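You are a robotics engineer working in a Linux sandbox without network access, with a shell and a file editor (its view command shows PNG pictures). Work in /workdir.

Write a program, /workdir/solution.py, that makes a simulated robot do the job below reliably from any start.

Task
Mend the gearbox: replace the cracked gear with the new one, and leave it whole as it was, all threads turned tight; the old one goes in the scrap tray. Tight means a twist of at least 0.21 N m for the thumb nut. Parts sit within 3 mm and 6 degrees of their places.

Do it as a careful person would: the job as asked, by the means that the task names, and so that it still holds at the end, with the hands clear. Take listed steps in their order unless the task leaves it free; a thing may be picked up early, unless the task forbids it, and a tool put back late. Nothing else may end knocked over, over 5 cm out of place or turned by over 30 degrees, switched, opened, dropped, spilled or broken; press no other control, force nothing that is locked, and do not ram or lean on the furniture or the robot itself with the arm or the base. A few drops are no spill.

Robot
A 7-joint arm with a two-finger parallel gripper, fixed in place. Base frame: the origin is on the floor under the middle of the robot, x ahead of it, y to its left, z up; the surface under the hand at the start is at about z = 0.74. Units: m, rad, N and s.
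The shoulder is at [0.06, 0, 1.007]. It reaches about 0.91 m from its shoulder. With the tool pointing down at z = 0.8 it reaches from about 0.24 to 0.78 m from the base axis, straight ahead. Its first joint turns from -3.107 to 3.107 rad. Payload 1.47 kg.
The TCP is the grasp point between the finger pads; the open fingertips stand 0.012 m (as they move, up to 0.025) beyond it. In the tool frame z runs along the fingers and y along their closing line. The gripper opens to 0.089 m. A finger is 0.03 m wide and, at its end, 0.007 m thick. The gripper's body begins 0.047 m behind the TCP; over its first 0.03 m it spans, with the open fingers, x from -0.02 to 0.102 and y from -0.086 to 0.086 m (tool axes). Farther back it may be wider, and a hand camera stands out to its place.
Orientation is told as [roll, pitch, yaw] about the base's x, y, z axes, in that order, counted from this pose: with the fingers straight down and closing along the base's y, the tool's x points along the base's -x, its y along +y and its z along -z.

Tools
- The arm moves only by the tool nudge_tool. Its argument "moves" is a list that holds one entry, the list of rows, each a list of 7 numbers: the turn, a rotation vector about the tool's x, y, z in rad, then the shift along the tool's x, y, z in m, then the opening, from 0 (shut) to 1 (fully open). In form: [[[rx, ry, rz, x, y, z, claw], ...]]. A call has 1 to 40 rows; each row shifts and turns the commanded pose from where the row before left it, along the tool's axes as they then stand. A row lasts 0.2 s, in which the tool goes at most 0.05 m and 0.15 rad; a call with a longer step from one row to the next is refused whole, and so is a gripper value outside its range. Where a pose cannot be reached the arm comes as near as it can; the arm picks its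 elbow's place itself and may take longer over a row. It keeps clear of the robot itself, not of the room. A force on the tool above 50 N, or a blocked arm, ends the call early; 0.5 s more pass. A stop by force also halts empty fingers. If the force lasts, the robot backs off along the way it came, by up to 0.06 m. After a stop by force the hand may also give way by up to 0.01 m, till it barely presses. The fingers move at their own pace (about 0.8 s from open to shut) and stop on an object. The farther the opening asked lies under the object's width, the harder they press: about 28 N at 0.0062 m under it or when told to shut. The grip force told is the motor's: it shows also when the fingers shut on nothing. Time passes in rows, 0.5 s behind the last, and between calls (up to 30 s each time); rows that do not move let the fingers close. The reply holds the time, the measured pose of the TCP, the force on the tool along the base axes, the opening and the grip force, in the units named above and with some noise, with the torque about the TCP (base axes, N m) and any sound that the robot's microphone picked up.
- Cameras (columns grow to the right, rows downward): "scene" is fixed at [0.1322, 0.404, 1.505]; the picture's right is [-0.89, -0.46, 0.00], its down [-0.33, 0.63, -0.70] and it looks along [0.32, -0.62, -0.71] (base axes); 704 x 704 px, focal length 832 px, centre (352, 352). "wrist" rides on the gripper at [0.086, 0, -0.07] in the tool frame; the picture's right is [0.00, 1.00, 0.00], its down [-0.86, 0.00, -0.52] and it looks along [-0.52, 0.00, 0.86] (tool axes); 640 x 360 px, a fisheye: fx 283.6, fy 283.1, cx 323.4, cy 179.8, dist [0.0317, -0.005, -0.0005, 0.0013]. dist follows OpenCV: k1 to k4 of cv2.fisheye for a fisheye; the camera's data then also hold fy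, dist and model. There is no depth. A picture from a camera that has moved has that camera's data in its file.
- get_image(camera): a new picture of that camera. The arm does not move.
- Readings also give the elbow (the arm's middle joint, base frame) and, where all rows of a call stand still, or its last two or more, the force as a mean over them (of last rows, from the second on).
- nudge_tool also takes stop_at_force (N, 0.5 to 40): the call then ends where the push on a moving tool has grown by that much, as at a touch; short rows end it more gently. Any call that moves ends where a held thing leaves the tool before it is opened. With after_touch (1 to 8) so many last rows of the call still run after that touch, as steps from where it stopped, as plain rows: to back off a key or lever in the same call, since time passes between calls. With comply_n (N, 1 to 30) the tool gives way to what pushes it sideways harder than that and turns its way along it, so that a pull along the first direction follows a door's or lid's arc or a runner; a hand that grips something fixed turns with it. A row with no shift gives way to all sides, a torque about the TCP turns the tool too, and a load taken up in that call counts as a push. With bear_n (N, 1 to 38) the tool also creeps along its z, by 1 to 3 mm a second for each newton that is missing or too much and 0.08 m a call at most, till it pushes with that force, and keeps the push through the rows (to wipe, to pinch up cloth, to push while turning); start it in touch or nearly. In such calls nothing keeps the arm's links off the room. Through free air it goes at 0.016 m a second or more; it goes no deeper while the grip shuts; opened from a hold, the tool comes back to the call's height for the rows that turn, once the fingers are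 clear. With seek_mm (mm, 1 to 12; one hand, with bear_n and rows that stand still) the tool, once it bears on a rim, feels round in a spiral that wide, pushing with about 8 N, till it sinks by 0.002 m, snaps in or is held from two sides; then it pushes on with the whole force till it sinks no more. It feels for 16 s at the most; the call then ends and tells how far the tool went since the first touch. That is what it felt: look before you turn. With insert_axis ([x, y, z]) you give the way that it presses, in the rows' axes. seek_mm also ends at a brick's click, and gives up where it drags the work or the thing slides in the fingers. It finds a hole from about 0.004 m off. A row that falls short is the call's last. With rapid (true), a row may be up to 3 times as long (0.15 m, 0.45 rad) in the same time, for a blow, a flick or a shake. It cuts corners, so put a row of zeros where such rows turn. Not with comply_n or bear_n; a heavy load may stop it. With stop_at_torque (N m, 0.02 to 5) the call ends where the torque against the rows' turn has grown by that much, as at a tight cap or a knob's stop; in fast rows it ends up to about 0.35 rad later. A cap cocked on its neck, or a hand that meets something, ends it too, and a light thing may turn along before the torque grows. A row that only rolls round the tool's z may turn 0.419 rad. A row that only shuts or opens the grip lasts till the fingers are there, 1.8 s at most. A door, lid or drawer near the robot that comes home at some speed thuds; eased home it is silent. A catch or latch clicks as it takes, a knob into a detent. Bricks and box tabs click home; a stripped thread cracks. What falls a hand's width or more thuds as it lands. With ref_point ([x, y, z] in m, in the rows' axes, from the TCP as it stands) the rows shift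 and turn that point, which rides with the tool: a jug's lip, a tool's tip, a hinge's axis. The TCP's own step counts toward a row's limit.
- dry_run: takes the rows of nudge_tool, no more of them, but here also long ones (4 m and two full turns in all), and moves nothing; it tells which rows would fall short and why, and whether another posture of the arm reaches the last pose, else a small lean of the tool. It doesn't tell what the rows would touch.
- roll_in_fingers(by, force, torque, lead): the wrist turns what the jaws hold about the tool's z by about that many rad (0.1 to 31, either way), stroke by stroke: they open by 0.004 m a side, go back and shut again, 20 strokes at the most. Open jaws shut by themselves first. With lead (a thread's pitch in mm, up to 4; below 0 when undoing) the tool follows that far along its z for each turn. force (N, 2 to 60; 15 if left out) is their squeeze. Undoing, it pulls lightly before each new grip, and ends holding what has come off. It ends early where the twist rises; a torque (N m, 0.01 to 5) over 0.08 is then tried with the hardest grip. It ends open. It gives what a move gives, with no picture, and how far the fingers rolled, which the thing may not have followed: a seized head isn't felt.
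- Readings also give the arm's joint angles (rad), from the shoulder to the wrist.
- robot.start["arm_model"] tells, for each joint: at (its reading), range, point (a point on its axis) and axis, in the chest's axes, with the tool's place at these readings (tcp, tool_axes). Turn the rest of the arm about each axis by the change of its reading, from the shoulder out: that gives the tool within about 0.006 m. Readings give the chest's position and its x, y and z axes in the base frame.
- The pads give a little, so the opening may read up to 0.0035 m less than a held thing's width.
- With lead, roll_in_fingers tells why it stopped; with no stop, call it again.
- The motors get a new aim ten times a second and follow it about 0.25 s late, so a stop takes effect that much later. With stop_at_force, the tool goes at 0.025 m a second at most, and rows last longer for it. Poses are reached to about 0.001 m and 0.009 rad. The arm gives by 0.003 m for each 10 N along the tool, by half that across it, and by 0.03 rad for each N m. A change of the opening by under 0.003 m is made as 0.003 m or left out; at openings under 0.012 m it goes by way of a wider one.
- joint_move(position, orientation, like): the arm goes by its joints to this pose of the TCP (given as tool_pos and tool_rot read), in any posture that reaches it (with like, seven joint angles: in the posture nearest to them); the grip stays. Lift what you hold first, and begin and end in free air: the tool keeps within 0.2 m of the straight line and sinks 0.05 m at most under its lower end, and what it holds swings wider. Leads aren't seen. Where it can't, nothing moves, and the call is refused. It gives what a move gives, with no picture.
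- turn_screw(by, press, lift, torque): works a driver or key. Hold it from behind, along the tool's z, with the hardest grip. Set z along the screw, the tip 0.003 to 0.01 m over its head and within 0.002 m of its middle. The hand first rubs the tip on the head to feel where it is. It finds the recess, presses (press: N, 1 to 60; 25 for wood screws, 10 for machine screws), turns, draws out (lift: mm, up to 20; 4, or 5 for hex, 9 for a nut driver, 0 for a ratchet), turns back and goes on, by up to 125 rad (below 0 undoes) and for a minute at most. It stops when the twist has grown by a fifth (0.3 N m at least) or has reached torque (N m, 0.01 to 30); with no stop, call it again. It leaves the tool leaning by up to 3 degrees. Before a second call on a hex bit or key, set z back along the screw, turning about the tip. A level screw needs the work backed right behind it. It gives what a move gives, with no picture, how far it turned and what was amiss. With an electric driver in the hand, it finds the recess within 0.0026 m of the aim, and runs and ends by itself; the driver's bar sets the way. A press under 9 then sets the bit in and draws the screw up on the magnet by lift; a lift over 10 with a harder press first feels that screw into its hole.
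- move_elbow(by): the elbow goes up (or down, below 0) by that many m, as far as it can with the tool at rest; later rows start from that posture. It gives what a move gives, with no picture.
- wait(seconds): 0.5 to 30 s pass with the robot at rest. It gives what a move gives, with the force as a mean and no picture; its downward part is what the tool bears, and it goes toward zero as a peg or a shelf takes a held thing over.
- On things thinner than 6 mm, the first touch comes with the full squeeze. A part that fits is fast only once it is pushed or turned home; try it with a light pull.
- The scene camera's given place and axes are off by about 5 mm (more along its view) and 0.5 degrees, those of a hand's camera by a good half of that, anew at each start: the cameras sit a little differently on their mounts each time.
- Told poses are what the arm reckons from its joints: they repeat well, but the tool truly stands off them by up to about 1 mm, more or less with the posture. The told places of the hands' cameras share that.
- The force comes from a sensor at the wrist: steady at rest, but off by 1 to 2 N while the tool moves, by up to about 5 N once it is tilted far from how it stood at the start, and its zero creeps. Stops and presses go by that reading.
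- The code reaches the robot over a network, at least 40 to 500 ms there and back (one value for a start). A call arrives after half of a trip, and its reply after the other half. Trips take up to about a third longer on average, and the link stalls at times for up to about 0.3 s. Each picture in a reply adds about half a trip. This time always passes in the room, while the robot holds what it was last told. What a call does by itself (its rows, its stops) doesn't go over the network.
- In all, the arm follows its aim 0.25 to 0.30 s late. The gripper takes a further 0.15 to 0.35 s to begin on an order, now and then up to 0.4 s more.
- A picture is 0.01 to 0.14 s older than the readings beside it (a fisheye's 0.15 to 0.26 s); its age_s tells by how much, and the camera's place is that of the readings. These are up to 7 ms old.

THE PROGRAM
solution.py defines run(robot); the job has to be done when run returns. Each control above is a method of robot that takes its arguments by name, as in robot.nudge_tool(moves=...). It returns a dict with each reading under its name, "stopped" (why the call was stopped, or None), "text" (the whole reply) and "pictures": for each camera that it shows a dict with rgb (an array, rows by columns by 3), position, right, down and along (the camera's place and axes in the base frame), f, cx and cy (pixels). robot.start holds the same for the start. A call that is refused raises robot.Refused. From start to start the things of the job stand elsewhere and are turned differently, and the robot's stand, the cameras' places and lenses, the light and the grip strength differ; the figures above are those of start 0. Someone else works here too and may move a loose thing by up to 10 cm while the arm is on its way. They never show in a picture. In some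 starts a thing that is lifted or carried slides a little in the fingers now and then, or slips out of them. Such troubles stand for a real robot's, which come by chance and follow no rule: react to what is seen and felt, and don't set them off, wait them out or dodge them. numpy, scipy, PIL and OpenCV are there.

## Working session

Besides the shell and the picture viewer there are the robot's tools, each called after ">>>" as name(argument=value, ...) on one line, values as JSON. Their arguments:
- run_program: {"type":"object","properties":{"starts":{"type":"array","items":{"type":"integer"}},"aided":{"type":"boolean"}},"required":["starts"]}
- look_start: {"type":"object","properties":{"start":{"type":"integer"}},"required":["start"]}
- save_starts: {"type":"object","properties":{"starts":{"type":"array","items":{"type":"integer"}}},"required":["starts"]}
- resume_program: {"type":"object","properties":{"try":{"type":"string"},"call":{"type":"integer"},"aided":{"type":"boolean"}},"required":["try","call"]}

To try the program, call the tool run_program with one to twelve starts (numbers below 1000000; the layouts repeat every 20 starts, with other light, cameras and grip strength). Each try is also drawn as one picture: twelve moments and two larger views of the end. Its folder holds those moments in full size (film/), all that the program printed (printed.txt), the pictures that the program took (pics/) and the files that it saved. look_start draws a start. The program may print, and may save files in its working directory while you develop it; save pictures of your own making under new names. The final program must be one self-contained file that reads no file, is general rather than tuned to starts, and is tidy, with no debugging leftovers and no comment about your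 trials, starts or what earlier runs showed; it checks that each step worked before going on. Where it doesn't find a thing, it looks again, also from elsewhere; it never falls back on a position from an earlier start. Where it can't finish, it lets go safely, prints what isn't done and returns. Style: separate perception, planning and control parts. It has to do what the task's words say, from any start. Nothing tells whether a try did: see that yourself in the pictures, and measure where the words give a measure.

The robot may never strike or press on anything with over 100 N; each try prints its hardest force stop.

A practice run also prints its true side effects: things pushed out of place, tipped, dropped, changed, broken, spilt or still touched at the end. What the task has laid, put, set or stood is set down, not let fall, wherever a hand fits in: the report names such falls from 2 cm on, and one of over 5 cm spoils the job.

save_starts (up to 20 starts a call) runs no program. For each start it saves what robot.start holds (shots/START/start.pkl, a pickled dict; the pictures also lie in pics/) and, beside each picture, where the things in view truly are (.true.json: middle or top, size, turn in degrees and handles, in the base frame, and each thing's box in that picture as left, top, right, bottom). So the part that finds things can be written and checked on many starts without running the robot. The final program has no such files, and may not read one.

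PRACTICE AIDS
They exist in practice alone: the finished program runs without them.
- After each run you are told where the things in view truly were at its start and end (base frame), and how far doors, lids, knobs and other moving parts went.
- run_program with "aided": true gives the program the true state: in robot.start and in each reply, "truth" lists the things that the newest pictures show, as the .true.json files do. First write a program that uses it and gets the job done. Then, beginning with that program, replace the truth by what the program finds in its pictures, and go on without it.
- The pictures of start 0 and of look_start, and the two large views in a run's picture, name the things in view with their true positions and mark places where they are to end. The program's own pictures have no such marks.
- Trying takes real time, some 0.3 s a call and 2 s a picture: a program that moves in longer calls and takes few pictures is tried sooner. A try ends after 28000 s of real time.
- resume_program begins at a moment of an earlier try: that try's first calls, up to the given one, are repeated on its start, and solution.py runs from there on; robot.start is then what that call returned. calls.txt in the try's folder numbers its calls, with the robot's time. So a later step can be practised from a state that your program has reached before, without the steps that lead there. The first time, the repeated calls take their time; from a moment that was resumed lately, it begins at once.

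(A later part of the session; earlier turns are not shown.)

```bash
cd /workdir; cat src/b_perception.py | head -420
```

```text
# ======================================================================================
# Perception
# ======================================================================================

class Camera:
    """The geometry of one picture. `mount` corrects the told place: a shift and a turn."""

    def __init__(self, picture, mount=np.zeros(6)):
        told = np.column_stack([picture["right"], picture["down"], picture["along"]])
        told = Rotation.from_matrix(told).as_matrix()
        self.pose = Pose(np.asarray(picture["position"]) + told @ mount[:3],
                         told @ Rotation.from_rotvec(mount[3:]).as_matrix())
        self.focal = np.array([picture["f"], picture.get("fy", picture["f"])])
        self.centre = np.array([picture["cx"], picture["cy"]])
        self.fisheye = picture["dist"] if picture.get("model") == "fisheye" else None

    def project(self, points):
        q = self.pose.local(points)
        if self.fisheye is None:
            return q[..., :2] / np.maximum(q[..., 2:], 1e-6) * self.focal + self.centre
        radius = np.hypot(q[..., 0], q[..., 1]) + 1e-12
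        angle = np.arctan2(radius, q[..., 2])
        bent = angle * np.polyval([*self.fisheye[::-1], 1.0], angle ** 2)
        return q[..., :2] * (bent / radius)[..., None] * self.focal + self.centre


def table_colour(rgb):
    """The commonest greyish colour in a picture, which serves as its white."""
    pixels = cv2.resize(rgb, None, fx=0.25, fy=0.25, interpolation=cv2.INTER_AREA)
    pixels = pixels.reshape(-1, 3).astype(np.float32) + 1
    tint = np.log(pixels[:, [0, 2]] / pixels[:, [1]])
    usable = (pixels.min(1) > 45) & (pixels.max(1) < 240) & (np.abs(tint).max(1) < 0.35)
    chosen = usable if usable.any() else np.ones(len(pixels), bool)
    for width in (0.1, 0.05, 0.04, 0.04):
        close = usable & (np.linalg.norm(tint - np.median(tint[chosen], 0), axis=1) < width)
        chosen = close if close.any() else chosen
    return np.median(pixels[chosen], 0)


def box_points(xs, ys, zs):
    axes = [np.linspace(*ends, 4) for ends in (xs, ys, zs)]
    return np.stack(np.meshgrid(*axes), -1).reshape(-1, 3)


def finger_blocks(opening):
    """Blocks in the tool frame that enclose the fingers, their links and the palm."""
    inner = opening / 2
    tip = np.interp(opening, [0.05, FULL_OPENING], [0.0255, 0.015])
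    blocks = [box_points((-0.014, 0.014), (inner, inner + 0.0095), (-0.025, tip)),
              box_points((-0.014, 0.014), (inner, inner + 0.016), (-0.025, tip - 0.016)),
              box_points((-0.016, 0.016), (inner + 0.004, inner + 0.023), (-0.04, tip - 0.037)),
              box_points((-0.016, 0.016), (inner + 0.004, inner + 0.04), (-0.06, tip - 0.056)),
              box_points((-0.020, 0.022), (0.0, 0.06), (-0.06, -0.046))]
    return [block * [1, side, 1] for block in blocks for side in (1, -1)]


class View:
    """A white-balanced picture that can be read at points in space."""

    def __init__(self, picture, mount=np.zeros(6), tool=None, opening=FULL_OPENING):
        self.picture, self.tool, self.opening = picture, tool, opening
        self.camera = Camera(picture, mount)
        rgb = np.ascontiguousarray(picture["rgb"])
        self.colour = cv2.GaussianBlur(rgb.astype(np.float32), (0, 0), 0.7) / table_colour(rgb)
        self.hidden = np.zeros(rgb.shape[:2], np.uint8)
        self.channels = {}
        if self.camera.fisheye is not None:
            rows, columns = np.indices(self.hidden.shape)
            rim = np.hypot(columns - self.camera.centre[0], rows - self.camera.centre[1])
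            self.hidden[rim > 0.475 * rgb.shape[1]] = 1
        if tool is not None:
            for block in finger_blocks(opening):
                self.hide(tool.place(block))

    def remounted(self, mount):
        return View(self.picture, mount, self.tool, self.opening)

    def hide(self, points):
        """Leave out what lies within the outline of these points."""
        hull = cv2.convexHull(np.round(self.camera.project(points)).astype(np.int32))
        cv2.fillConvexPoly(self.hidden, hull, 1)
        cv2.polylines(self.hidden, [hull], True, 1, 3)
        self.channels.clear()

    def channel(self, name):
        """One number for each pixel; NaN where the room is hidden."""
        if name not in self.channels:
            image = self._compute(*name).astype(np.float32)
            self.channels[name] = np.where(self.hidden, np.float32("nan"), image)
        return self.channels[name]

    def _compute(self, what, kind=None):
        if what == "light":
            return np.minimum(self.colour.mean(2), 1.4)
        smooth = cv2.GaussianBlur(self.colour, (0, 0), 1.0) + 0.05
        if what == "bluish":
            return np.clip(np.log(smooth[..., 2] / smooth[..., 0]), -0.03, 0.13)
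        if what == "plain":
            light = np.log(smooth.mean(2))
            slope = np.hypot(*np.gradient(light))
            grey = np.log(smooth.max(2) / smooth.min(2)) < 0.11
            return grey & (light > -0.65) & (slope < 0.035)
        hue, saturation, value = cv2.split(cv2.cvtColor(self.colour, cv2.COLOR_RGB2HSV))
        off = np.maximum(np.abs(wrap(hue - kind.hue[0], 360)) - kind.hue[1], 0)
        glare = (kind is NUT) & (np.abs(hue - 56) < 16) & (saturation > 0.12) & (value > 1.3)
        if what == "paint":
            return np.maximum(saturation * value * np.exp(-(off / 8) ** 2), 0.5 * glare)
        tinted = glare | (off < 2.5) & (saturation > 0.27) & (value > 0.25)
        if what == "patch":
            return np.where(~tinted & (value < 0.45), np.nan, tinted)
        return tinted

    def read(self, name, points):
        """The channel at an array of points (rows by columns by 3)."""
        pixels = self.camera.project(points).astype(np.float32)
        return cv2.remap(self.channel(name), pixels, None, cv2.INTER_LINEAR,
                         borderMode=cv2.BORDER_CONSTANT, borderValue=float("nan"))


def level_grid(centre, z, reach, step):
    """Points on a level square, indexed by x and y."""
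    line = np.arange(-reach, reach + step / 2, step)
    xs, ys = np.meshgrid(centre[0] + line, centre[1] + line, indexing="ij")
    return np.stack([xs, ys, np.full_like(xs, z)], -1)


# ---------------------------------------------------------------- patterns and their fit

@dataclass
class Pattern:
    """Points on a thing and how a channel should vary over them.

    `ripple` is a part of that variation whose phase is unknown, as with a gear's teeth.
    """
    channel: tuple
    points: np.ndarray
    shade: np.ndarray
    ripple: np.ndarray = None
    weight: float = 1.0

    def scores(self, views, positions, axes):
        """The mean correlation with the pictures, for each of many poses."""
        return np.mean([self._correlations(view, positions, axes) for view in views], 0)

    def _correlations(self, view, positions, axes):
        values = view.read(self.channel, positions[:, None] + self.points @ axes.transpose(0, 2, 1))
        seen = np.isfinite(values)
        count = seen.sum(1) + 1e-9
        values = np.where(seen, values, 0)
        values = (values - (values.sum(1) / count)[:, None]) * seen
        match = values @ self.shade
        power = seen @ self.shade ** 2 - (seen @ self.shade) ** 2 / count
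        if self.ripple is not None:
            match += np.hypot(values @ self.ripple.real, values @ self.ripple.imag)
            power += seen @ np.abs(self.ripple) ** 2 / 2
        correlation = match / np.sqrt(np.maximum(power, 0) * (values ** 2).sum(1) + 1e-9)
        return correlation * np.minimum(count / (0.35 * len(self.points)), 1)


def rings(radii, count, height, centre=0.0):
    radius, angle = (a.ravel() for a in np.meshgrid(radii, np.arange(count) * 2 * np.pi / count))
    points = np.column_stack([centre + radius * np.cos(angle), radius * np.sin(angle),
                              np.full_like(radius, height)])
    return points, radius, angle


def hole_pattern(channel, height, centre=0.0, weight=1.0):
    points, radius, _ = rings(np.arange(0.0012, 0.0075, 0.0007), 24, height, centre)
    return Pattern(channel, points, np.tanh((radius - BORE) / 0.0006), weight=weight)


def wheel_pattern(kind):
    points, radius, angle = rings(np.arange(0.022, 0.0331, 0.0012), 5 * TEETH, WHEEL_TOP)
    filled = np.interp(radius, [0.0238, 0.025, 0.0292, 0.0305], [1.0, 0.66, 0.3, 0.0])
    ripple = 2 / np.pi * np.sin(np.pi * filled) * np.exp(1j * TEETH * angle)
    return Pattern(("paint", kind), points, filled, ripple)


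def knurl_pattern(kind):
    points, radius, _ = rings(np.arange(0.0105, 0.021, 0.0015), 36, kind.height - 0.005)
    return Pattern(("tinted", kind), points, -np.tanh((radius - kind.radius - 0.0005) / 0.002),
                   weight=0.3)


def outline(half, inset=0.0, step=0.004):
    """Points along a rectangle round the origin."""
    a, b = half[0] - inset, half[1] - inset
    xs = np.linspace(-a, a, int(2 * half[0] / step) + 1)
    ys = np.linspace(-b, b, int(2 * half[1] / step) + 1)
    return np.array([(x, side * b, 0) for x in xs for side in (1, -1)]
                    + [(side * a, y, 0) for y in ys for side in (1, -1)])


def edge_pattern(channel, half, height, insets, step=0.004):
    bands = [outline(half, inset, step) + height * Z for inset in insets]
    shade = np.repeat(np.tanh(np.array(insets) / (0.3 * max(insets))), len(bands[0]))
    return Pattern(channel, np.vstack(bands), shade)


def patterns_of(kind):
    if kind.shape == "gear":
        return [wheel_pattern(kind), hole_pattern(("paint", kind), kind.height, weight=0.7)]
    if kind.shape == "nut":
        return [hole_pattern(("paint", kind), kind.height), knurl_pattern(kind)]
    if kind.shape == "cover":
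        holes = [hole_pattern(("light",), kind.height, centre, 0.2) for centre in COVER_HOLES]
        insets = (-0.005, -0.003, -0.001, 0.001, 0.003, 0.005)
        return [edge_pattern(("bluish",), COVER_HALF, kind.height - 0.002, insets, 0.002), *holes]
    insets = (-0.012, -0.007, -0.002, 0.002, 0.007, 0.012)
    return [edge_pattern(("tinted", kind), TRAY_HALF, kind.height - 0.004, insets)]


def minimum_near(function, start, step, most=None):
    simplex = start + np.vstack([np.zeros(len(start)), np.eye(len(start))]) * step
    return optimize.minimize(function, start, method="Nelder-Mead",
                             options=dict(initial_simplex=simplex, xatol=step / 20, fatol=2e-4, maxfev=most))


def fit_pose(views, patterns, start, shifts, turns=()):
    """Move a thing's pose till its patterns match the pictures best.

    `shifts` and `turns` are vectors: each is a way the pose may move, and its length how far.
    Gives the pose and each pattern's score.
    """
    twists = np.array([[*s, 0, 0, 0] for s in shifts] + [[0, 0, 0, *t] for t in turns])

    def poses(amounts):
        twist = np.atleast_2d(amounts) @ twists
        return start.pos + twist[:, :3], Rotation.from_rotvec(twist[:, 3:]).as_matrix() @ start.axes

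    def misfit(amounts):
        tried = poses(amounts)
        return -sum(p.weight * p.scores(views, *tried) for p in patterns)

    line = np.linspace(-1, 1, {1: 41, 2: 19, 3: 9}[len(twists)])
    grid = np.stack(np.meshgrid(*[line] * len(twists)), -1).reshape(-1, len(twists))
    best = grid[np.argmin(misfit(grid))]
    best = minimum_near(lambda a: misfit(a)[0] + max(np.abs(a).max() - 1.3, 0), best, (line[1] - line[0]) / 2).x
    positions, axes = poses(best)
    return Pose(positions[0], axes[0]), [float(p.scores(views, positions, axes)[0]) for p in patterns]


# ---------------------------------------------------------------- finding things

GOOD_MATCH = {"gear": (0.6, 0.5), "nut": (0.65, 0.4), "cover": (0.55,), "tray": (0.6,)}


def is_match(kind, scores):
    return all(score > least for score, least in zip(scores, GOOD_MATCH[kind.shape]))


def peaks(response, least, apart):
    """Indices of the local maxima of a map, the highest first."""
    found = np.argwhere((response == ndimage.maximum_filter(response, apart)) & (response > least))
    kept = []
    for index in sorted(map(tuple, found), key=lambda i: -response[i]):
        if all(np.hypot(index[0] - k[0], index[1] - k[1]) > apart / 2 for k in kept):
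            kept.append(index)
    return kept


def round_blobs(view, kind, foot, centre, reach):
    """Places where a patch of the thing's colour and size shows."""
    step = 0.002
    grid = level_grid(centre, foot + min(kind.height, 0.014), reach, step)
    mask = np.nan_to_num(view.read(("tinted", kind), grid))
    size = kind.radius / step
    distance = np.hypot(*np.mgrid[-int(2 * size):int(2 * size) + 1, -int(2 * size):int(2 * size) + 1])
    inside, around = distance < size, (distance > 1.4 * size) & (distance < 2 * size)
    response = cv2.filter2D(mask, -1, inside / inside.sum() - around / around.sum(),
                            borderType=cv2.BORDER_CONSTANT)
    return [Pose.upright([*grid[i][:2], foot]) for i in peaks(response, 0.25, int(2 * size))[:8]]


def oblong_blobs(view, kind, foot, centre, reach):
    """Places and headings where a rectangle of the thing's colour and size shows."""
    step = 0.003
    half, name = (COVER_HALF, ("bluish",)) if kind is COVER else (TRAY_HALF, ("tinted", kind))
    grid = level_grid(centre, foot + 0.7 * kind.height, reach + half[0], step)
    image = view.read(name, grid)
    if kind is COVER:
        image = np.clip(image, 0, 0.08) / 0.08
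    image = np.nan_to_num(image)
    window = level_grid((0, 0), 0, step * int(1.5 * half[0] / step), step)
    headings = np.arange(0, np.pi, np.pi / 36)
    responses = []
    for heading in headings:
        beyond = (np.abs(Pose.upright(np.zeros(3), heading).local(window)[..., :2]) - half).max(-1)
        inside, around = beyond < 0, (beyond > 0.004) & (beyond < 0.016)
        responses.append(cv2.filter2D(image, -1, inside / inside.sum() - around / around.sum(),
                                      borderType=cv2.BORDER_CONSTANT))
    best, heading = np.max(responses, 0), headings[np.argmax(responses, 0)]
    return [Pose.upright([*grid[i][:2], foot], heading[i]) for i in peaks(best, 0.25, 25)[:3]]


def measure(view, kind, guess, slack=0.008):
    """The exact pose of an upright thing near a guess, or None if it does not show there."""
    turns = {"cover": [0.06 * Z], "tray": [0.15 * Z]}.get(kind.shape, [])
    slack = 0.022 if kind is TRAY else slack
    pose, scores = fit_pose([view], patterns_of(kind), guess, [slack * X, slack * Y], turns)
    return pose if is_match(kind, scores) else None


def find_all(view, kind, foot, centre, reach):
    """Every upright thing of a kind that stands at height `foot` within reach of a place."""
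    blobs = round_blobs if kind.shape in ("gear", "nut") else oblong_blobs
    found = (measure(view, kind, guess) for guess in blobs(view, kind, foot, centre, reach))
    return sorted((p for p in found if p is not None), key=lambda p: flat_distance(p.pos, centre))


def rise_over_seat(views, kind, seat):
    """How high over its seat a thing hangs on its shaft or studs, or None if it is not on them."""
    half = (kind.post - kind.seat) / 2
    pose, scores = fit_pose(views, patterns_of(kind)[:1], Pose(seat.pos + half * Z, seat.axes), [(half + 0.006) * Z])
    rise = pose.pos[2] - seat.pos[2]
    return rise if scores[0] > (0.4 if kind is COVER else 0.55) and -0.004 < rise < 2 * half - 0.002 else None


def shift_in_hand(view, kind, in_hand):
    """How far along the tool's x a held gear or nut shows from its place, or None if it does not show."""
    patterns = patterns_of(kind)[:1 if kind is NUT else 2]
    pose, scores = fit_pose([view], patterns, view.tool.compose(in_hand), [0.006 * view.tool.axes[:, 0]])
    return view.tool.local(pose.pos)[0] - in_hand.pos[0] if np.mean(scores) > 0.45 else None


def find_gearbox(view, table):
    """The box's frame, x pointing from the green gear to the cracked one, or None.

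    It shows as two nuts the right way apart, with the gears' colours between them.
    """
    nuts = [p.pos for p in round_blobs(view, NUT, table + NUT.seat, (0.45, 0.0), 0.75)]
    best, best_score = None, 0.0
    for first in nuts:
        for second in nuts:
            error = abs(flat_distance(first, second) - 2 * STUD_STATION)
            if error > 0.018:
                continue
            way = second - first
            box = Pose.upright([*(first + way / 2)[:2], table], np.arctan2(way[1], way[0]))
            shares = []
            for kind, station in ((GREEN, -SHAFT_PITCH), (BLUE, 0.0)):
                disc = rings(np.arange(0.01, 0.032, 0.003), 36, kind.seat + WHEEL_TOP, station)[0]
                shares.append(np.nan_to_num(view.read(("tinted", kind), box.place(disc)[None])).mean())
            score = min(shares) * (1 - error / 0.03)
            if min(shares) > 0.02 and score > best_score:
                best, best_score = box, score
    return best


def calibrate(sightings, studs, height):
    """Solve for the hand camera's mount and the two studs' places.

    A sighting is a picture, a stud's number and the pixel of the hole in that stud's nut,
    whose top is at `height`. Gives the mount, the places and the error left, in pixels.
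    """
    def errors(unknown):
        places = unknown[6:].reshape(2, 2)
        return np.concatenate([Camera(picture, unknown[:6]).project([*places[stud], height]) - pixel
                               for picture, stud, pixel in sightings])

    def residuals(unknown):
        spacing = flat_distance(unknown[6:8], unknown[8:]) - 2 * STUD_STATION
        return np.r_[errors(unknown) / 0.4, unknown[:3] / 0.005, unknown[3:6] / 0.008, spacing / 0.0005]

    unknown = optimize.least_squares(residuals, np.r_[np.zeros(6), np.ravel(studs)],
                                     loss="soft_l1", x_scale=0.001).x
    return unknown[:6], unknown[6:].reshape(2, 2), float(np.median(np.abs(errors(unknown))))


# ---------------------------------------------------------------- things that lie anyhow

def rims_of(kind):
    """A thing's body as convex pieces, each given by points along its rims."""
    if kind.discs:
        return np.array([np.vstack([rings([radius], 20, z)[0] for z in ends]) for radius, *ends in kind.discs])
    cuts = np.linspace(-COVER_HALF[0], COVER_HALF[0], 7)
    return np.array([[(x, side * COVER_HALF[1], z) for x in ends for side in (1, -1) for z in (0, kind.height)]
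                     for ends in zip(cuts, cuts[1:])])


def rest_tilts(kind):
    """The tilts at which a round thing can lie on something flat."""
    profile = [(radius, z) for radius, *ends in kind.discs for z in ends] + [(0, 0), (0, kind.height)]
    return [np.arctan2(abs(out), -up) for out, up, _ in ConvexHull(profile).equations if out > -0.5]


class Outline:
    """Compares a round thing's outline and bore with the patch of its colour near a place.

    `tops` are points on the upper edges of the things that may hide some of it.
    """

    def __init__(self, views, kind, place, table, tops):
        self.views, self.kind, self.place, self.table = views, kind, place, table
        self.rims = rims_of(kind)
        self.mouths = [hole_pattern(("paint", kind), z) for z in (0.0, kind.height)]
        self.windows = [self._window(view, tops) for view in views]

    def _window(self, view, tops):
        """A picture's camera, and a cut-out of it: its corner, where it tells, and where the colour is."""
        camera, eye = view.camera, view.camera.pose.pos
        scale = camera.focal[0] / np.linalg.norm(self.place - eye)
        half = int(1.1 * scale * (self.kind.radius + self.kind.height))
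        corner = np.round(camera.project(self.place)) - half
        patch = cv2.warpAffine(view.channel(("patch", self.kind)), np.c_[np.eye(2), -corner], (2 * half, 2 * half),
                               flags=cv2.INTER_NEAREST, borderValue=float("nan"))
        in_front = tops[np.linalg.norm((tops - eye)[:, :2], axis=1) < flat_distance(self.place, eye)]
        columns = np.linspace(in_front, in_front * [1, 1, 0] + self.table * Z, 3, axis=1)
        screen = np.zeros(patch.shape, np.uint8)
        for column in np.round(camera.project(columns) - corner).astype(np.int32):
            cv2.polylines(screen, [column], False, 1, int(0.006 * scale) + 1)
        return camera, corner, (patch > 0) | np.isfinite(patch) & (screen == 0), np.nan_to_num(patch)

    def overlap(self, pose):
        points, shared, joint = pose.place(self.rims), 0.0, 1.0
        for camera, corner, seen, patch in self.windows:
            drawn = np.zeros(patch.shape, np.uint8)
            for piece in np.round(16 * (camera.project(points) - corner)).astype(np.int32):
                cv2.fillConvexPoly(drawn, cv2.convexHull(piece), 1, shift=4)
```

```bash
cd /workdir; sed -n 420,545p src/b_perception.py; cat src/c_planning.py
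```

```text
                cv2.fillConvexPoly(drawn, cv2.convexHull(piece), 1, shift=4)
            inside = patch[drawn > 0].sum()
            shared += inside
            joint += patch.sum() + np.count_nonzero(seen & (drawn > 0)) - inside
        return shared / joint

    def bore(self, pose):
        """How well the bore's mouth shows at whichever end faces each camera."""
        facing = [self.mouths[int(pose.local(view.camera.pose.pos)[2] > 0)] for view in self.views]
        return np.mean([mouth.scores([view], pose.pos[None], pose.axes[None]) for mouth, view in zip(facing, self.views)])

    def merit(self, pose):
        """How well a pose fits; a little less for one that floats and much less for one in the table."""
        gap = pose.place(self.rims)[..., 2].min() - self.table
        return (self.overlap(pose) + 0.2 * max(self.bore(pose), 0)
                - 15 * np.clip(gap - 0.0005, 0, 0.003) - 30 * max(-gap - 0.0005, 0))

    def _pose(self, amounts):
        """A pose from its middle's shift in units of 8 mm, and its heading and tilt in units of 0.3 rad."""
        axes = turn_about(Z, 0.3 * amounts[3]) @ turn_about(Y, 0.3 * amounts[4])
        return Pose(self.place + 0.008 * amounts[:3] - self.kind.middle * axes[:, 2], axes)

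    def _on_table(self, amounts):
        pose = self._pose(amounts)
        return Pose(pose.pos - (pose.place(self.rims)[..., 2].min() - self.table) * Z, pose.axes)

    def _improve(self, amounts, free, posing, steps, most):
        """Change the amounts with the indices `free` for the better. Gives them and their merit."""
        def changed(values):
            return amounts + values @ np.eye(5)[free]
        values = np.zeros(len(free))
        for step in steps:
            fit = minimum_near(lambda v: -self.merit(posing(changed(v))), values, step, most)
            values = fit.x
        return changed(values), -fit.fun

    def _best(self, tilts, shifts, turns, posing):
        """The best pose and its merit, beginning from some tilts in all headings."""
        starts = [np.array([0, 0, 0, heading, tilt]) / 0.3 for tilt in tilts
                  for heading in np.linspace(0, 2 * np.pi, 1 + int(9 * np.sin(tilt)), endpoint=False)]
        rough = sorted((self._improve(a, shifts, posing, [1.0], 30) for a in starts), key=lambda fit: -fit[1])
        fine = [self._improve(a, shifts + turns, posing, [0.6, 0.3], 150) for a, _ in rough[:5]]
        amounts, merit = max(fine, key=lambda fit: fit[1])
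        return posing(amounts), merit

    def best_pose(self):
        """The pose that fits best, and its merit. In doubt, the thing lies flat, and on the table."""
        flat = rest_tilts(self.kind)
        fits = [self._best(flat, [0, 1], [3], self._on_table),
                self._best(flat, [0, 1, 2], [3], self._pose),
                self._best(np.linspace(0, np.pi, 7), [0, 1, 2], [3, 4], self._pose)]
        return fits[np.argmax([merit - doubt for (_, merit), doubt in zip(fits, (0.0, 0.02, 0.05))])]


def lumps(views, kind, centre, reach, table):
    """Places in space where the pictures agree on a lump of a thing's colour, the plainest first."""
    step = 0.004
    grid = np.array([level_grid(centre, table + z, reach, step) for z in np.arange(0.004, 0.12, step)])
    looks = np.array([[view.read(("tinted", kind), level) for level in grid] for view in views])
    seen = np.isfinite(looks).sum(0)
    solid = np.nan_to_num(looks).sum(0) / np.maximum(seen, 1) * (seen >= 2) > 0.8
    size = 0.5 * kind.radius / step
    response = ndimage.gaussian_filter(solid.astype(np.float32), size, mode="constant")
    level, flat = response.argmax(0), response.max(0)
    return [grid[(level[i], *i)] for i in peaks(flat, 0.08, int(4 * size))]


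def find_fallen(views, kind, centre, reach, table, tops, is_possible):
    """The pose of a round thing that may lie any way up and on top of others, or None.

    Something may hide it from one side, so each picture is also left out in turn.
    """
    best, best_merit = None, 0.6
    for chosen in (views, *combinations(views, len(views) - 1)):
        for place in islice(filter(is_possible, lumps(chosen, kind, centre, reach, table)), 3):
            pose, merit = Outline(chosen, kind, place, table, tops).best_pose()
            if not is_possible(pose.place(kind.middle * Z)):
                continue
            if chosen is views and merit > 0.88:
                return pose
            if merit > best_merit:
                best, best_merit = pose, merit
    return best


# ---------------------------------------------------------------- the table, and the cameras

class TableMap:
    """Which parts of the table round the gearbox are seen to be bare."""
    STEP = 0.005

    def __init__(self, views, box):
        self.grid = level_grid(box.pos, box.pos[2], 0.42, self.STEP)
        looks = np.array([view.read(("plain",), self.grid) for view in views])
        self.seen = np.isfinite(looks).any(0)
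        bare = ndimage.binary_opening(self.seen & ~(looks < 0.5).any(0), iterations=2)
        labels, count = ndimage.label(bare)
        near = np.linalg.norm(self.grid - box.pos, axis=-1) < 0.2
        sizes = ndimage.sum(near, labels, np.arange(1, count + 1))
        self.bare = np.isin(labels, 1 + np.flatnonzero(sizes > 0.3 * sizes.max(initial=0)))


class Eyes:
    """Takes pictures. The hand camera's place is tied to the TCP's reading."""

    def __init__(self, robot, arm):
        self.robot, self.arm = robot, arm
        self.mount = np.zeros(6)
        first = robot.start.get("pictures", {}).get("wrist") or self._picture("wrist")
        self.tcp_in_camera = Camera(first).pose.local(arm.tool.pos)

    def _picture(self, camera):
        return self.robot.get_image(camera=camera)["pictures"][camera]

    def scene(self):
        return View(self._picture("scene"))

    def wrist(self):
        picture, tool = self._picture("wrist"), self.arm.tool
        position = tool.pos - Camera(picture).pose.axes @ self.tcp_in_camera
        return View({**picture, "position": position}, self.mount, tool, self.arm.opening)


# ======================================================================================
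# Planning
# ======================================================================================

SHOULDER = np.array([0.06, 0.0])
ARM_SPAN = 0.69             # from the shoulder to the wrist, on the floor plan
HAND_LENGTH = 0.19          # from the wrist to the TCP
REACH = (0.30, 0.70)        # where parts may be laid, from the base's axis
WRIST_LIMIT = 2.75
HOME_SLACK = {"gear": 0.004, "nut": 0.003, "cover": 0.0045}     # as pictures tell it
ROLL_OUT = {"gear": 0.13, "nut": 0.22, "cover": 0.0}            # how far a part may get if it falls
LEANS = (-0.35, 1.25)       # how far the hand can lean close to the table: camera down, camera up
HEADROOM = 0.098            # whatever travels stays this far over the table
ALL_ROUND = np.arange(24) * np.pi / 12
SPARE = 0.015               # the fingers open this much wider than what they are to take
SHUT = -SPARE               # a stance's width when the fingers are to stay shut
HAND_SWEEP = 0.125          # the radius that the hand's body and camera need to turn all round


def hand_axes(yaw, lean=0.0):
    """The tool's axes. Its back leans towards `yaw`, and the camera is on the other side."""
    return turn_about(Z, yaw) @ turn_about(Y, lean) @ np.diag([-1.0, 1.0, -1.0])


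def bearing(pos):
    return float(np.arctan2(pos[1] - SHOULDER[1], pos[0] - SHOULDER[0]))


def within_reach(pos, nearest, farthest):
    """The nearest place on the floor plan that lies within these distances of the base's axis."""
    radius = np.hypot(pos[0], pos[1])
    return np.asarray(pos[:2]) * np.clip(radius, nearest, farthest) / radius


def is_in_reach(pos, yaw=0.0, lean=0.0):
    return flat_distance(pos - HAND_LENGTH * hand_axes(yaw, lean)[:, 2], SHOULDER) < ARM_SPAN


def staging_place(pos):
    """Where the hand can stand upright before it leans and goes out over a place."""
    return pos[:2] if is_in_reach(pos) else within_reach(pos, *REACH)


def wrist_for(pos, yaw):
    """The last joint's angle with the elbow up and the hand at this place and yaw."""
    return wrap(np.pi + bearing(pos) - yaw)


def yaw_for(pos, wrist):
    return wrap(np.pi + bearing(pos) - wrist)


def turning_cost(pos, yaw, wrist):
    """What it costs to take up a yaw, coming from a wrist angle."""
    wanted = wrist_for(pos, yaw)
    return abs(wanted - wrist) + 1000 * (abs(wanted) > WRIST_LIMIT - 0.2)


def righting_lean(in_hand):
    """The hand's lean at which a thing held in this pose would be upright."""
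    return wrap(np.arctan2(in_hand.axes[0, 2], -in_hand.axes[2, 2]) - 1.0) + 1.0


def standing_lean(in_hand):
    """The nearest to the righting lean that the hand can do close to the table."""
    return float(np.clip(righting_lean(in_hand), *LEANS))


@dataclass(frozen=True)
class Stance:
    """A place and attitude of the hand, and the width of what is between the fingers there."""
    pos: np.ndarray
    yaw: float
    lean: float
    width: float

    @property
    def tool(self):
        return Pose(self.pos, hand_axes(self.yaw, self.lean))

    def is_like(self, other):
        """Whether the fingertips are in much the same place."""
        tips = [stance.tool.place(FINGERTIP * Z) for stance in (self, other)]
        return np.linalg.norm(tips[0] - tips[1]) < 0.004 and abs(wrap(self.yaw - other.yaw, np.pi)) < 0.3


def open_width(width):
    return width + SPARE


def finger_drop(lean):
    """How far the lowest corner of the fingers lies under the TCP."""
    return FINGERTIP * np.cos(lean) + FINGER_HALF * abs(np.sin(lean))


def load_drop(kind, in_hand, lean):
    """How far the lowest point of a held thing, or of the fingers, lies under the TCP."""
    points = in_hand.place(rims_of(kind)) @ hand_axes(0.0, lean).T
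    return max(-points[..., 2].min(), finger_drop(lean))


def hand_slabs(opening):
    """The hand as slabs in the tool frame: from x, to x, half width in y, and front in z."""
    half = opening / 2
    return [(-0.015, 0.015, half + 0.008, FINGERTIP), (-0.015, 0.015, half + 0.016, 0.008),
            (-0.018, 0.018, half + 0.024, -0.012), (-0.02, 0.02, min(half + 0.045, 0.086), -0.027),
            (-0.03, 0.102, 0.086, -0.047), (-0.05, 0.05, 0.05, -0.10)]


def clearance(obstacles, stance):
    """How far the open hand stays from the nearest of some points, each the top of something."""
    x, y, z = stance.tool.local(obstacles).T
    return min(np.max([near - x, x - far, np.abs(y) - half, z - front], 0).min(initial=1.0)
               for near, far, half, front in hand_slabs(open_width(stance.width)))


def top_points(kind, pose):
    """Points along the upper edges of a thing."""
    if kind.discs:
        return pose.place(np.vstack([rings([radius + 0.002], 20, top)[0] for radius, _, top in kind.discs]))
    return pose.place(outline(COVER_HALF if kind is COVER else TRAY_HALF, step=0.008) + kind.height * Z)


def distance_to(kind, pose, points):
    """How far points lie outside a thing's footprint."""
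    local = Pose.upright(pose.place(kind.middle * Z), pose.yaw).local(points)[..., :2]
    if kind.discs:
        return np.linalg.norm(local, axis=-1) - kind.radius
    return (np.abs(local) - (COVER_HALF if kind is COVER else TRAY_HALF)).max(-1)


def grips_on(kind, pose):
    """Ways to take a thing that lies anyhow: a point of it between the fingertips, yaw, lean, width,
    and how far the fingertips' middle is to be from that point along the tool's x.

    The fingers come along its axis as usual where they can, or else across its widest disc.
    For a thing that lies far out, they come aslant.
    """
    axis, grasp = pose.axes[:, 2], pose.place((kind.height - kind.depth) * Z)
    slants = () if is_in_reach(pose.pos) else (0.45, 0.7, 0.95)
    if kind is COVER:
        yaws = pose.yaw + np.array([0, np.pi])
    elif np.sin(pose.tilt) < 0.15:
        yaws = ALL_ROUND
    else:
        yaws = np.arctan2(axis[1], axis[0]) + np.array([0, np.pi])
    for yaw in yaws:
        along = np.arctan2(axis @ turn_about(Z, yaw)[:, 0], axis[2])
        lean = np.clip(along, *LEANS)
        if abs(along - lean) < 0.25:
            yield from ((grasp, yaw, lean, kind.width, offset) for offset in (0.0, 0.007, -0.007))
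        if abs(along) < 0.25:
            yield from ((grasp, yaw, lean, kind.width, FINGER_HALF) for lean in slants)
        if kind.discs and pose.tilt > 0.5:
            for lean, offset in product((-0.25, 0.0, *slants), (0.0, 0.006, -0.006, 0.012, -0.012)):
                beyond = pose.place(kind.middle * Z) + 0.33 * kind.radius * hand_axes(yaw, lean)[:, 2]
                yield beyond, yaw, lean, 2 * kind.radius - 0.0007, offset


class Layout:
    """What stands where on the table, and the choices that follow from that."""

    def __init__(self, box, table_map, parts):
        self.box, self.map, self.parts = box, table_map, parts
        self.table = box.pos[2]
        self.spots = {}             # places kept free for parts
        self.missed = []            # stances in which the hand did not get hold of a fallen part
        self.inland = self._inland()
        self.clutter = self._clutter()
        grid, depth = self.map.grid[::2, ::2], self.clutter[::2, ::2]
        flank = (depth > 0) & (depth < 0.125)
        self.strangers = grid[flank] + np.outer(2.2 * depth[flank], Z)

    def _inland(self):
        """For each cell, how far it lies behind the table's front edge, which runs along the box."""
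        nearward = self.box.local(self.map.grid)[..., 1] * np.sign(self.box.local(np.zeros(3))[1])
        return np.percentile(nearward[self.map.bare], 99) - nearward

    def _clutter(self):
        """For each cell, how deep it lies within something else that stands on the table.

        Such things are taken to rise steeply from their outline.
        """
        local = self.box.local(self.map.grid)
        known = np.linalg.norm(np.maximum(np.abs(local[..., :2]) - PLATE_HALF, 0), axis=-1) < 0.05
        for part in self.parts:
            if part.pose is not None and not part.mounted:
                known |= distance_to(part.kind, part.pose, self.map.grid) < 0.03
        known |= self.inland < 0.015
        return ndimage.distance_transform_edt(self.map.seen & ~self.map.bare & ~known) * self.map.STEP

    def seat(self, part):
        return self.box.compose(Pose(np.array([part.station, 0.0, part.kind.seat])))

    def rise_of(self, part):
        """How high a mounted part is over its seat."""
        return part.pose.pos[2] - self.seat(part).pos[2]

    def mount(self, part, rise=0.0):
        """Note that a part is on its shaft or studs."""
        part.mounted, part.pose = True, self.seat(part).compose(Pose(rise * Z))

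    def could_be_at(self, part, pos):
        """False within the clutter and at the part's twin."""
        cell = np.round((pos[:2] - self.map.grid[0, 0, :2]) / self.map.STEP).astype(int)
        twins = [p for p in self.parts if p is not part and p.kind is part.kind]
        return (self.clutter[tuple(np.clip(cell, 0, len(self.clutter) - 1))] < 0.02
                and all(flat_distance(pos, twin.pose.pos) > 0.015 for twin in twins))

    def obstacles(self, but):
        """The tops of the gearbox and of the loose things, save one."""
        points = [outline(PLATE_HALF, inset, 0.008) + PLATE_TOP * Z for inset in (0.0, 0.015)]
        for station in COVER_HOLES:
            stud = abs(station) == STUD_STATION
            points.append(rings([0.008 if stud else 0.004], 8, STUD_TOP if stud else SHAFT_TOP, station)[0])
        return np.vstack([self.box.place(np.vstack(points))]
                         + [top_points(p.kind, p.pose) for p in self.parts if p is not but])

    def safe_height(self, start, end, radius, drop):
        """The TCP's least height between two places at which the hand may face any way.

        What hangs under the TCP has this radius and drop.
        """
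        way = np.linspace(start[:2], end[:2], 15)
        distance = np.linalg.norm(self.strangers[:, None, :2] - way, axis=-1).min(1)
        needed = self.strangers[:, 2] + np.where(distance < radius + 0.01, drop + 0.01, -0.035)
        return needed[distance < HAND_SWEEP].max(initial=0.0)

    def _roominess(self, obstacles, stance):
        return 3 * min(clearance(obstacles, stance), 0.010) + min(clearance(self.strangers, stance), 0.02)

    def _roomiest(self, part, stances, wrist):
        """The best of some stances: roomy first, then with the wrist near an angle."""
        obstacles = self.obstacles(part)
        return max(stances, key=lambda s: self._roominess(obstacles, s) - 0.002 * turning_cost(s.pos, s.yaw, wrist))

    def grip_stance(self, part, pose, wrist):
        """How the hand best holds a part that stands upright in a pose."""
        kind = part.kind
        yaws = pose.yaw + np.array([0, np.pi]) if kind is COVER else self.box.yaw + ALL_ROUND
        return self._roomiest(part, [Stance(pose.place(kind.grip_height * Z), yaw, 0.0, kind.width) for yaw in yaws], wrist)

    def press_stance(self, part, shift, wrist):
        """How the shut fingers best press on the top of a part that is to be shifted."""
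        points = part.pose.place(rims_of(part.kind)).reshape(-1, 3)
        tcp = points[points[:, 2] > points[:, 2].max() - 0.001].mean(0) + FINGERTIP * Z
        for ahead in (0.0, 0.003, 0.006):
            place = tcp + ahead * shift / np.linalg.norm(shift)
            stance = self._roomiest(part, [Stance(place, yaw, 0.0, SHUT) for yaw in self.box.yaw + ALL_ROUND], wrist)
            if clearance(self.obstacles(part), stance) > 0.002:
                break
        return stance

    def way_out(self, part, stance):
        """A shift along the table that frees a part which leaves the hand no room, or None."""
        obstacles = np.vstack([self.obstacles(part), self.strangers])
        missed = any(flat_distance(other.pos, stance.pos) < 0.015 for other in self.missed)
        is_tippy = part.kind.shape == "gear" and part.pose.tilt < 0.5
        if is_tippy or clearance(obstacles, stance) > 0.002 and not missed:
            return None
        obstacles = obstacles[obstacles[:, 2] > part.pose.place(rims_of(part.kind))[..., 2].min() + 0.004]

        def gap(shift):
            return np.mean([distance_to(part.kind, part.pose, obstacles - share * shift).min() for share in (0.3, 1.0)])
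        best = max(0.03 * turn_about(Z, ALL_ROUND)[:, :, 0], key=gap)
        return best if gap(0 * best) < min(gap(best) - 0.004, 0.03) else None

    def box_yaw(self, part, wrist):
        """The yaw at which the fingers close across the box, the nearer way round."""
        return min((self.box.yaw, self.box.yaw + np.pi), key=lambda yaw: turning_cost(self.seat(part).pos, yaw, wrist))

    def ways_to_seize(self, part, pose):
        """Stances for taking a fallen part, the best first: roomy, untried, and fit to set it upright."""
        obstacles, rated = self.obstacles(part), []
        for point, yaw, lean, width, offset in grips_on(part.kind, pose):
            tcp = point + hand_axes(yaw, lean) @ [offset, 0.0, -FINGERTIP]
            tcp[2] = max(tcp[2], self.table + finger_drop(lean) + 0.0012)
            stance = Stance(tcp, yaw, lean, width)
            in_hand = stance.tool.relative(pose)
            left = abs(righting_lean(in_hand) - standing_lean(in_hand))
            flaws = (0.01 * left + 0.002 * abs(lean) + 0.8 * abs(offset) + 0.0003 * min(turning_cost(tcp, yaw, 0.0), 30)
                     + 0.02 * sum(stance.is_like(other) for other in self.missed))
            rated.append((self._roominess(obstacles, stance) - flaws, stance))
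        return [s for _, s in sorted(rated, key=lambda pair: -pair[0]) if is_in_reach(s.pos, s.yaw, s.lean)]

    def ways_to_stand(self, part, in_hand, width, wrist):
        """Stances that set a held part on a bare spot, as upright as the hand can.

        They leave the hand room to take the part again once the gearbox is closed.
        """
        kind, lean = part.kind, standing_lean(in_hand)
        closed = [top_points(p.kind, self.seat(p)) for p in self.parts if p.kind in (NUT, COVER)]
        obstacles = np.vstack([self.obstacles(part), self.strangers, *closed])
        height = self.table + load_drop(kind, in_hand, lean)
        yaws = self.box.yaw + ALL_ROUND[::12 if kind is COVER else 2]
        for spot in self.free_spots(part):
            for yaw in sorted(yaws, key=lambda yaw: turning_cost(spot, yaw, wrist if lean < 0.5 else 0.0)):
                tcp = spot - hand_axes(yaw, lean) @ in_hand.place(kind.middle * Z)
                stance = Stance(np.array([*tcp[:2], height]), yaw, lean, width)
                if abs(wrist_for(tcp, yaw)) < WRIST_LIMIT and clearance(obstacles, stance) > 0.009:
                    yield stance

    def room_for(self, part):
        """For each cell, how far a part's middle line would be from anything else if it lay there."""
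        room = ndimage.distance_transform_edt(np.pad(self.map.bare, 1))[1:-1, 1:-1] * self.map.STEP
        for other in self.parts:
            for pose in (other.pose, self.spots.get(other)):
                if other is not part and pose is not None:
                    room = np.minimum(room, distance_to(other.kind, pose, self.map.grid))
        if part.kind is not COVER:
            return room
        along = self.box.axes[:2, 0] / self.map.STEP
        return np.min([ndimage.shift(room, along * station, order=0) for station in np.linspace(-0.09, 0.09, 7)], 0)

    def free_spots(self, part):
        """Bare, reachable places for a part, the best first: near, roomy, and safe if it falls on the way."""
        kind, seat = part.kind, self.seat(part).pos
        grid, room, inland = (cells[::2, ::2] for cells in (self.map.grid, self.room_for(part), self.inland))
        radius = np.linalg.norm(grid[..., :2], axis=-1)
        crossed = sum(distance_to(other.kind, other.pose, (grid + seat) / 2) < 0.01
                      for other in self.parts if other is not part and not other.mounted)
        cost = (np.linalg.norm(grid - seat, axis=-1) + 0.1 * crossed
                + 0.5 * np.maximum(radius - np.linalg.norm(self.box.pos[:2]), 0)
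                + 3.0 * np.maximum(kind.radius + 0.04 - room, 0)
                + np.maximum(ROLL_OUT[kind.shape] - inland, 0))
        usable = (room > kind.radius + 0.02) & (radius > REACH[0]) & (radius < REACH[1])
        return grid[usable][np.argsort(cost[usable])]

    def reserve_spot(self, part):
        """Keep a place free for a part, so that others do not take the only one that suits it."""
        in_hand = Pose(part.kind.grip_height * Z, hand_axes(0.0).T)
        stance = next(self.ways_to_stand(part, in_hand, part.kind.width, 0.0), None)
        if stance is None:
            raise Trouble(f"there is no room on the table for the {part.name}")
        self.spots[part] = stance.tool.compose(in_hand)

    def rule_out(self, pose, kind):
        self.map.bare &= distance_to(kind, pose, self.map.grid) > 0



class Kit:
    """The things of the job, and what is known of their places."""

    def __init__(self):
        self.nuts = [Part("nut at the green gear", NUT, -STUD_STATION, mounted=True),
                     Part("nut at the new gear", NUT, STUD_STATION, mounted=True)]
        self.cover = Part("cover", COVER, 0.0, mounted=True)
        self.green = Part("green gear", GREEN, -SHAFT_PITCH, mounted=True)
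        self.blue = Part("blue gear", BLUE, 0.0, mounted=True)
        self.cracked = Part("cracked gear", CRACKED, SHAFT_PITCH, mounted=True)
        self.new = Part("new gear", NEW, SHAFT_PITCH)
        self.tray = Part("scrap tray", TRAY)
        self.parts = [*self.nuts, self.cover, self.green, self.blue, self.cracked, self.new, self.tray]
        self.table = NOMINAL_TABLE
        self.layout = None

    def look_alikes(self, part):
        """The other loose parts, known to stand upright, whose colour may be taken for this one's."""
        return [other for other in self.parts
                if other is not part and other.kind.discs and not (other.mounted or other.astray)
                and abs(other.kind.hue[0] - part.kind.hue[0]) < 20]

    def is_home(self, part):
        return part.mounted and self.layout.rise_of(part) < HOME_SLACK[part.kind.shape]

    def is_in_tray(self, part):
        middle = part.pose.place(part.kind.middle * Z)
        lowest = part.pose.place(rims_of(part.kind))[..., 2].min()
        inside = -distance_to(TRAY, self.tray.pose, middle)
        return inside > part.kind.radius - 0.008 and lowest < self.table + 0.012

    def is_settled(self, part):
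        """Whether a part rests in a way that the job can go on from."""
        stands = part.pose.tilt < 0.05 and abs(part.pose.pos[2] - self.table) < 0.001
        return part.mounted or stands and is_in_reach(part.pose.pos) and not self.is_in_tray(part)
```

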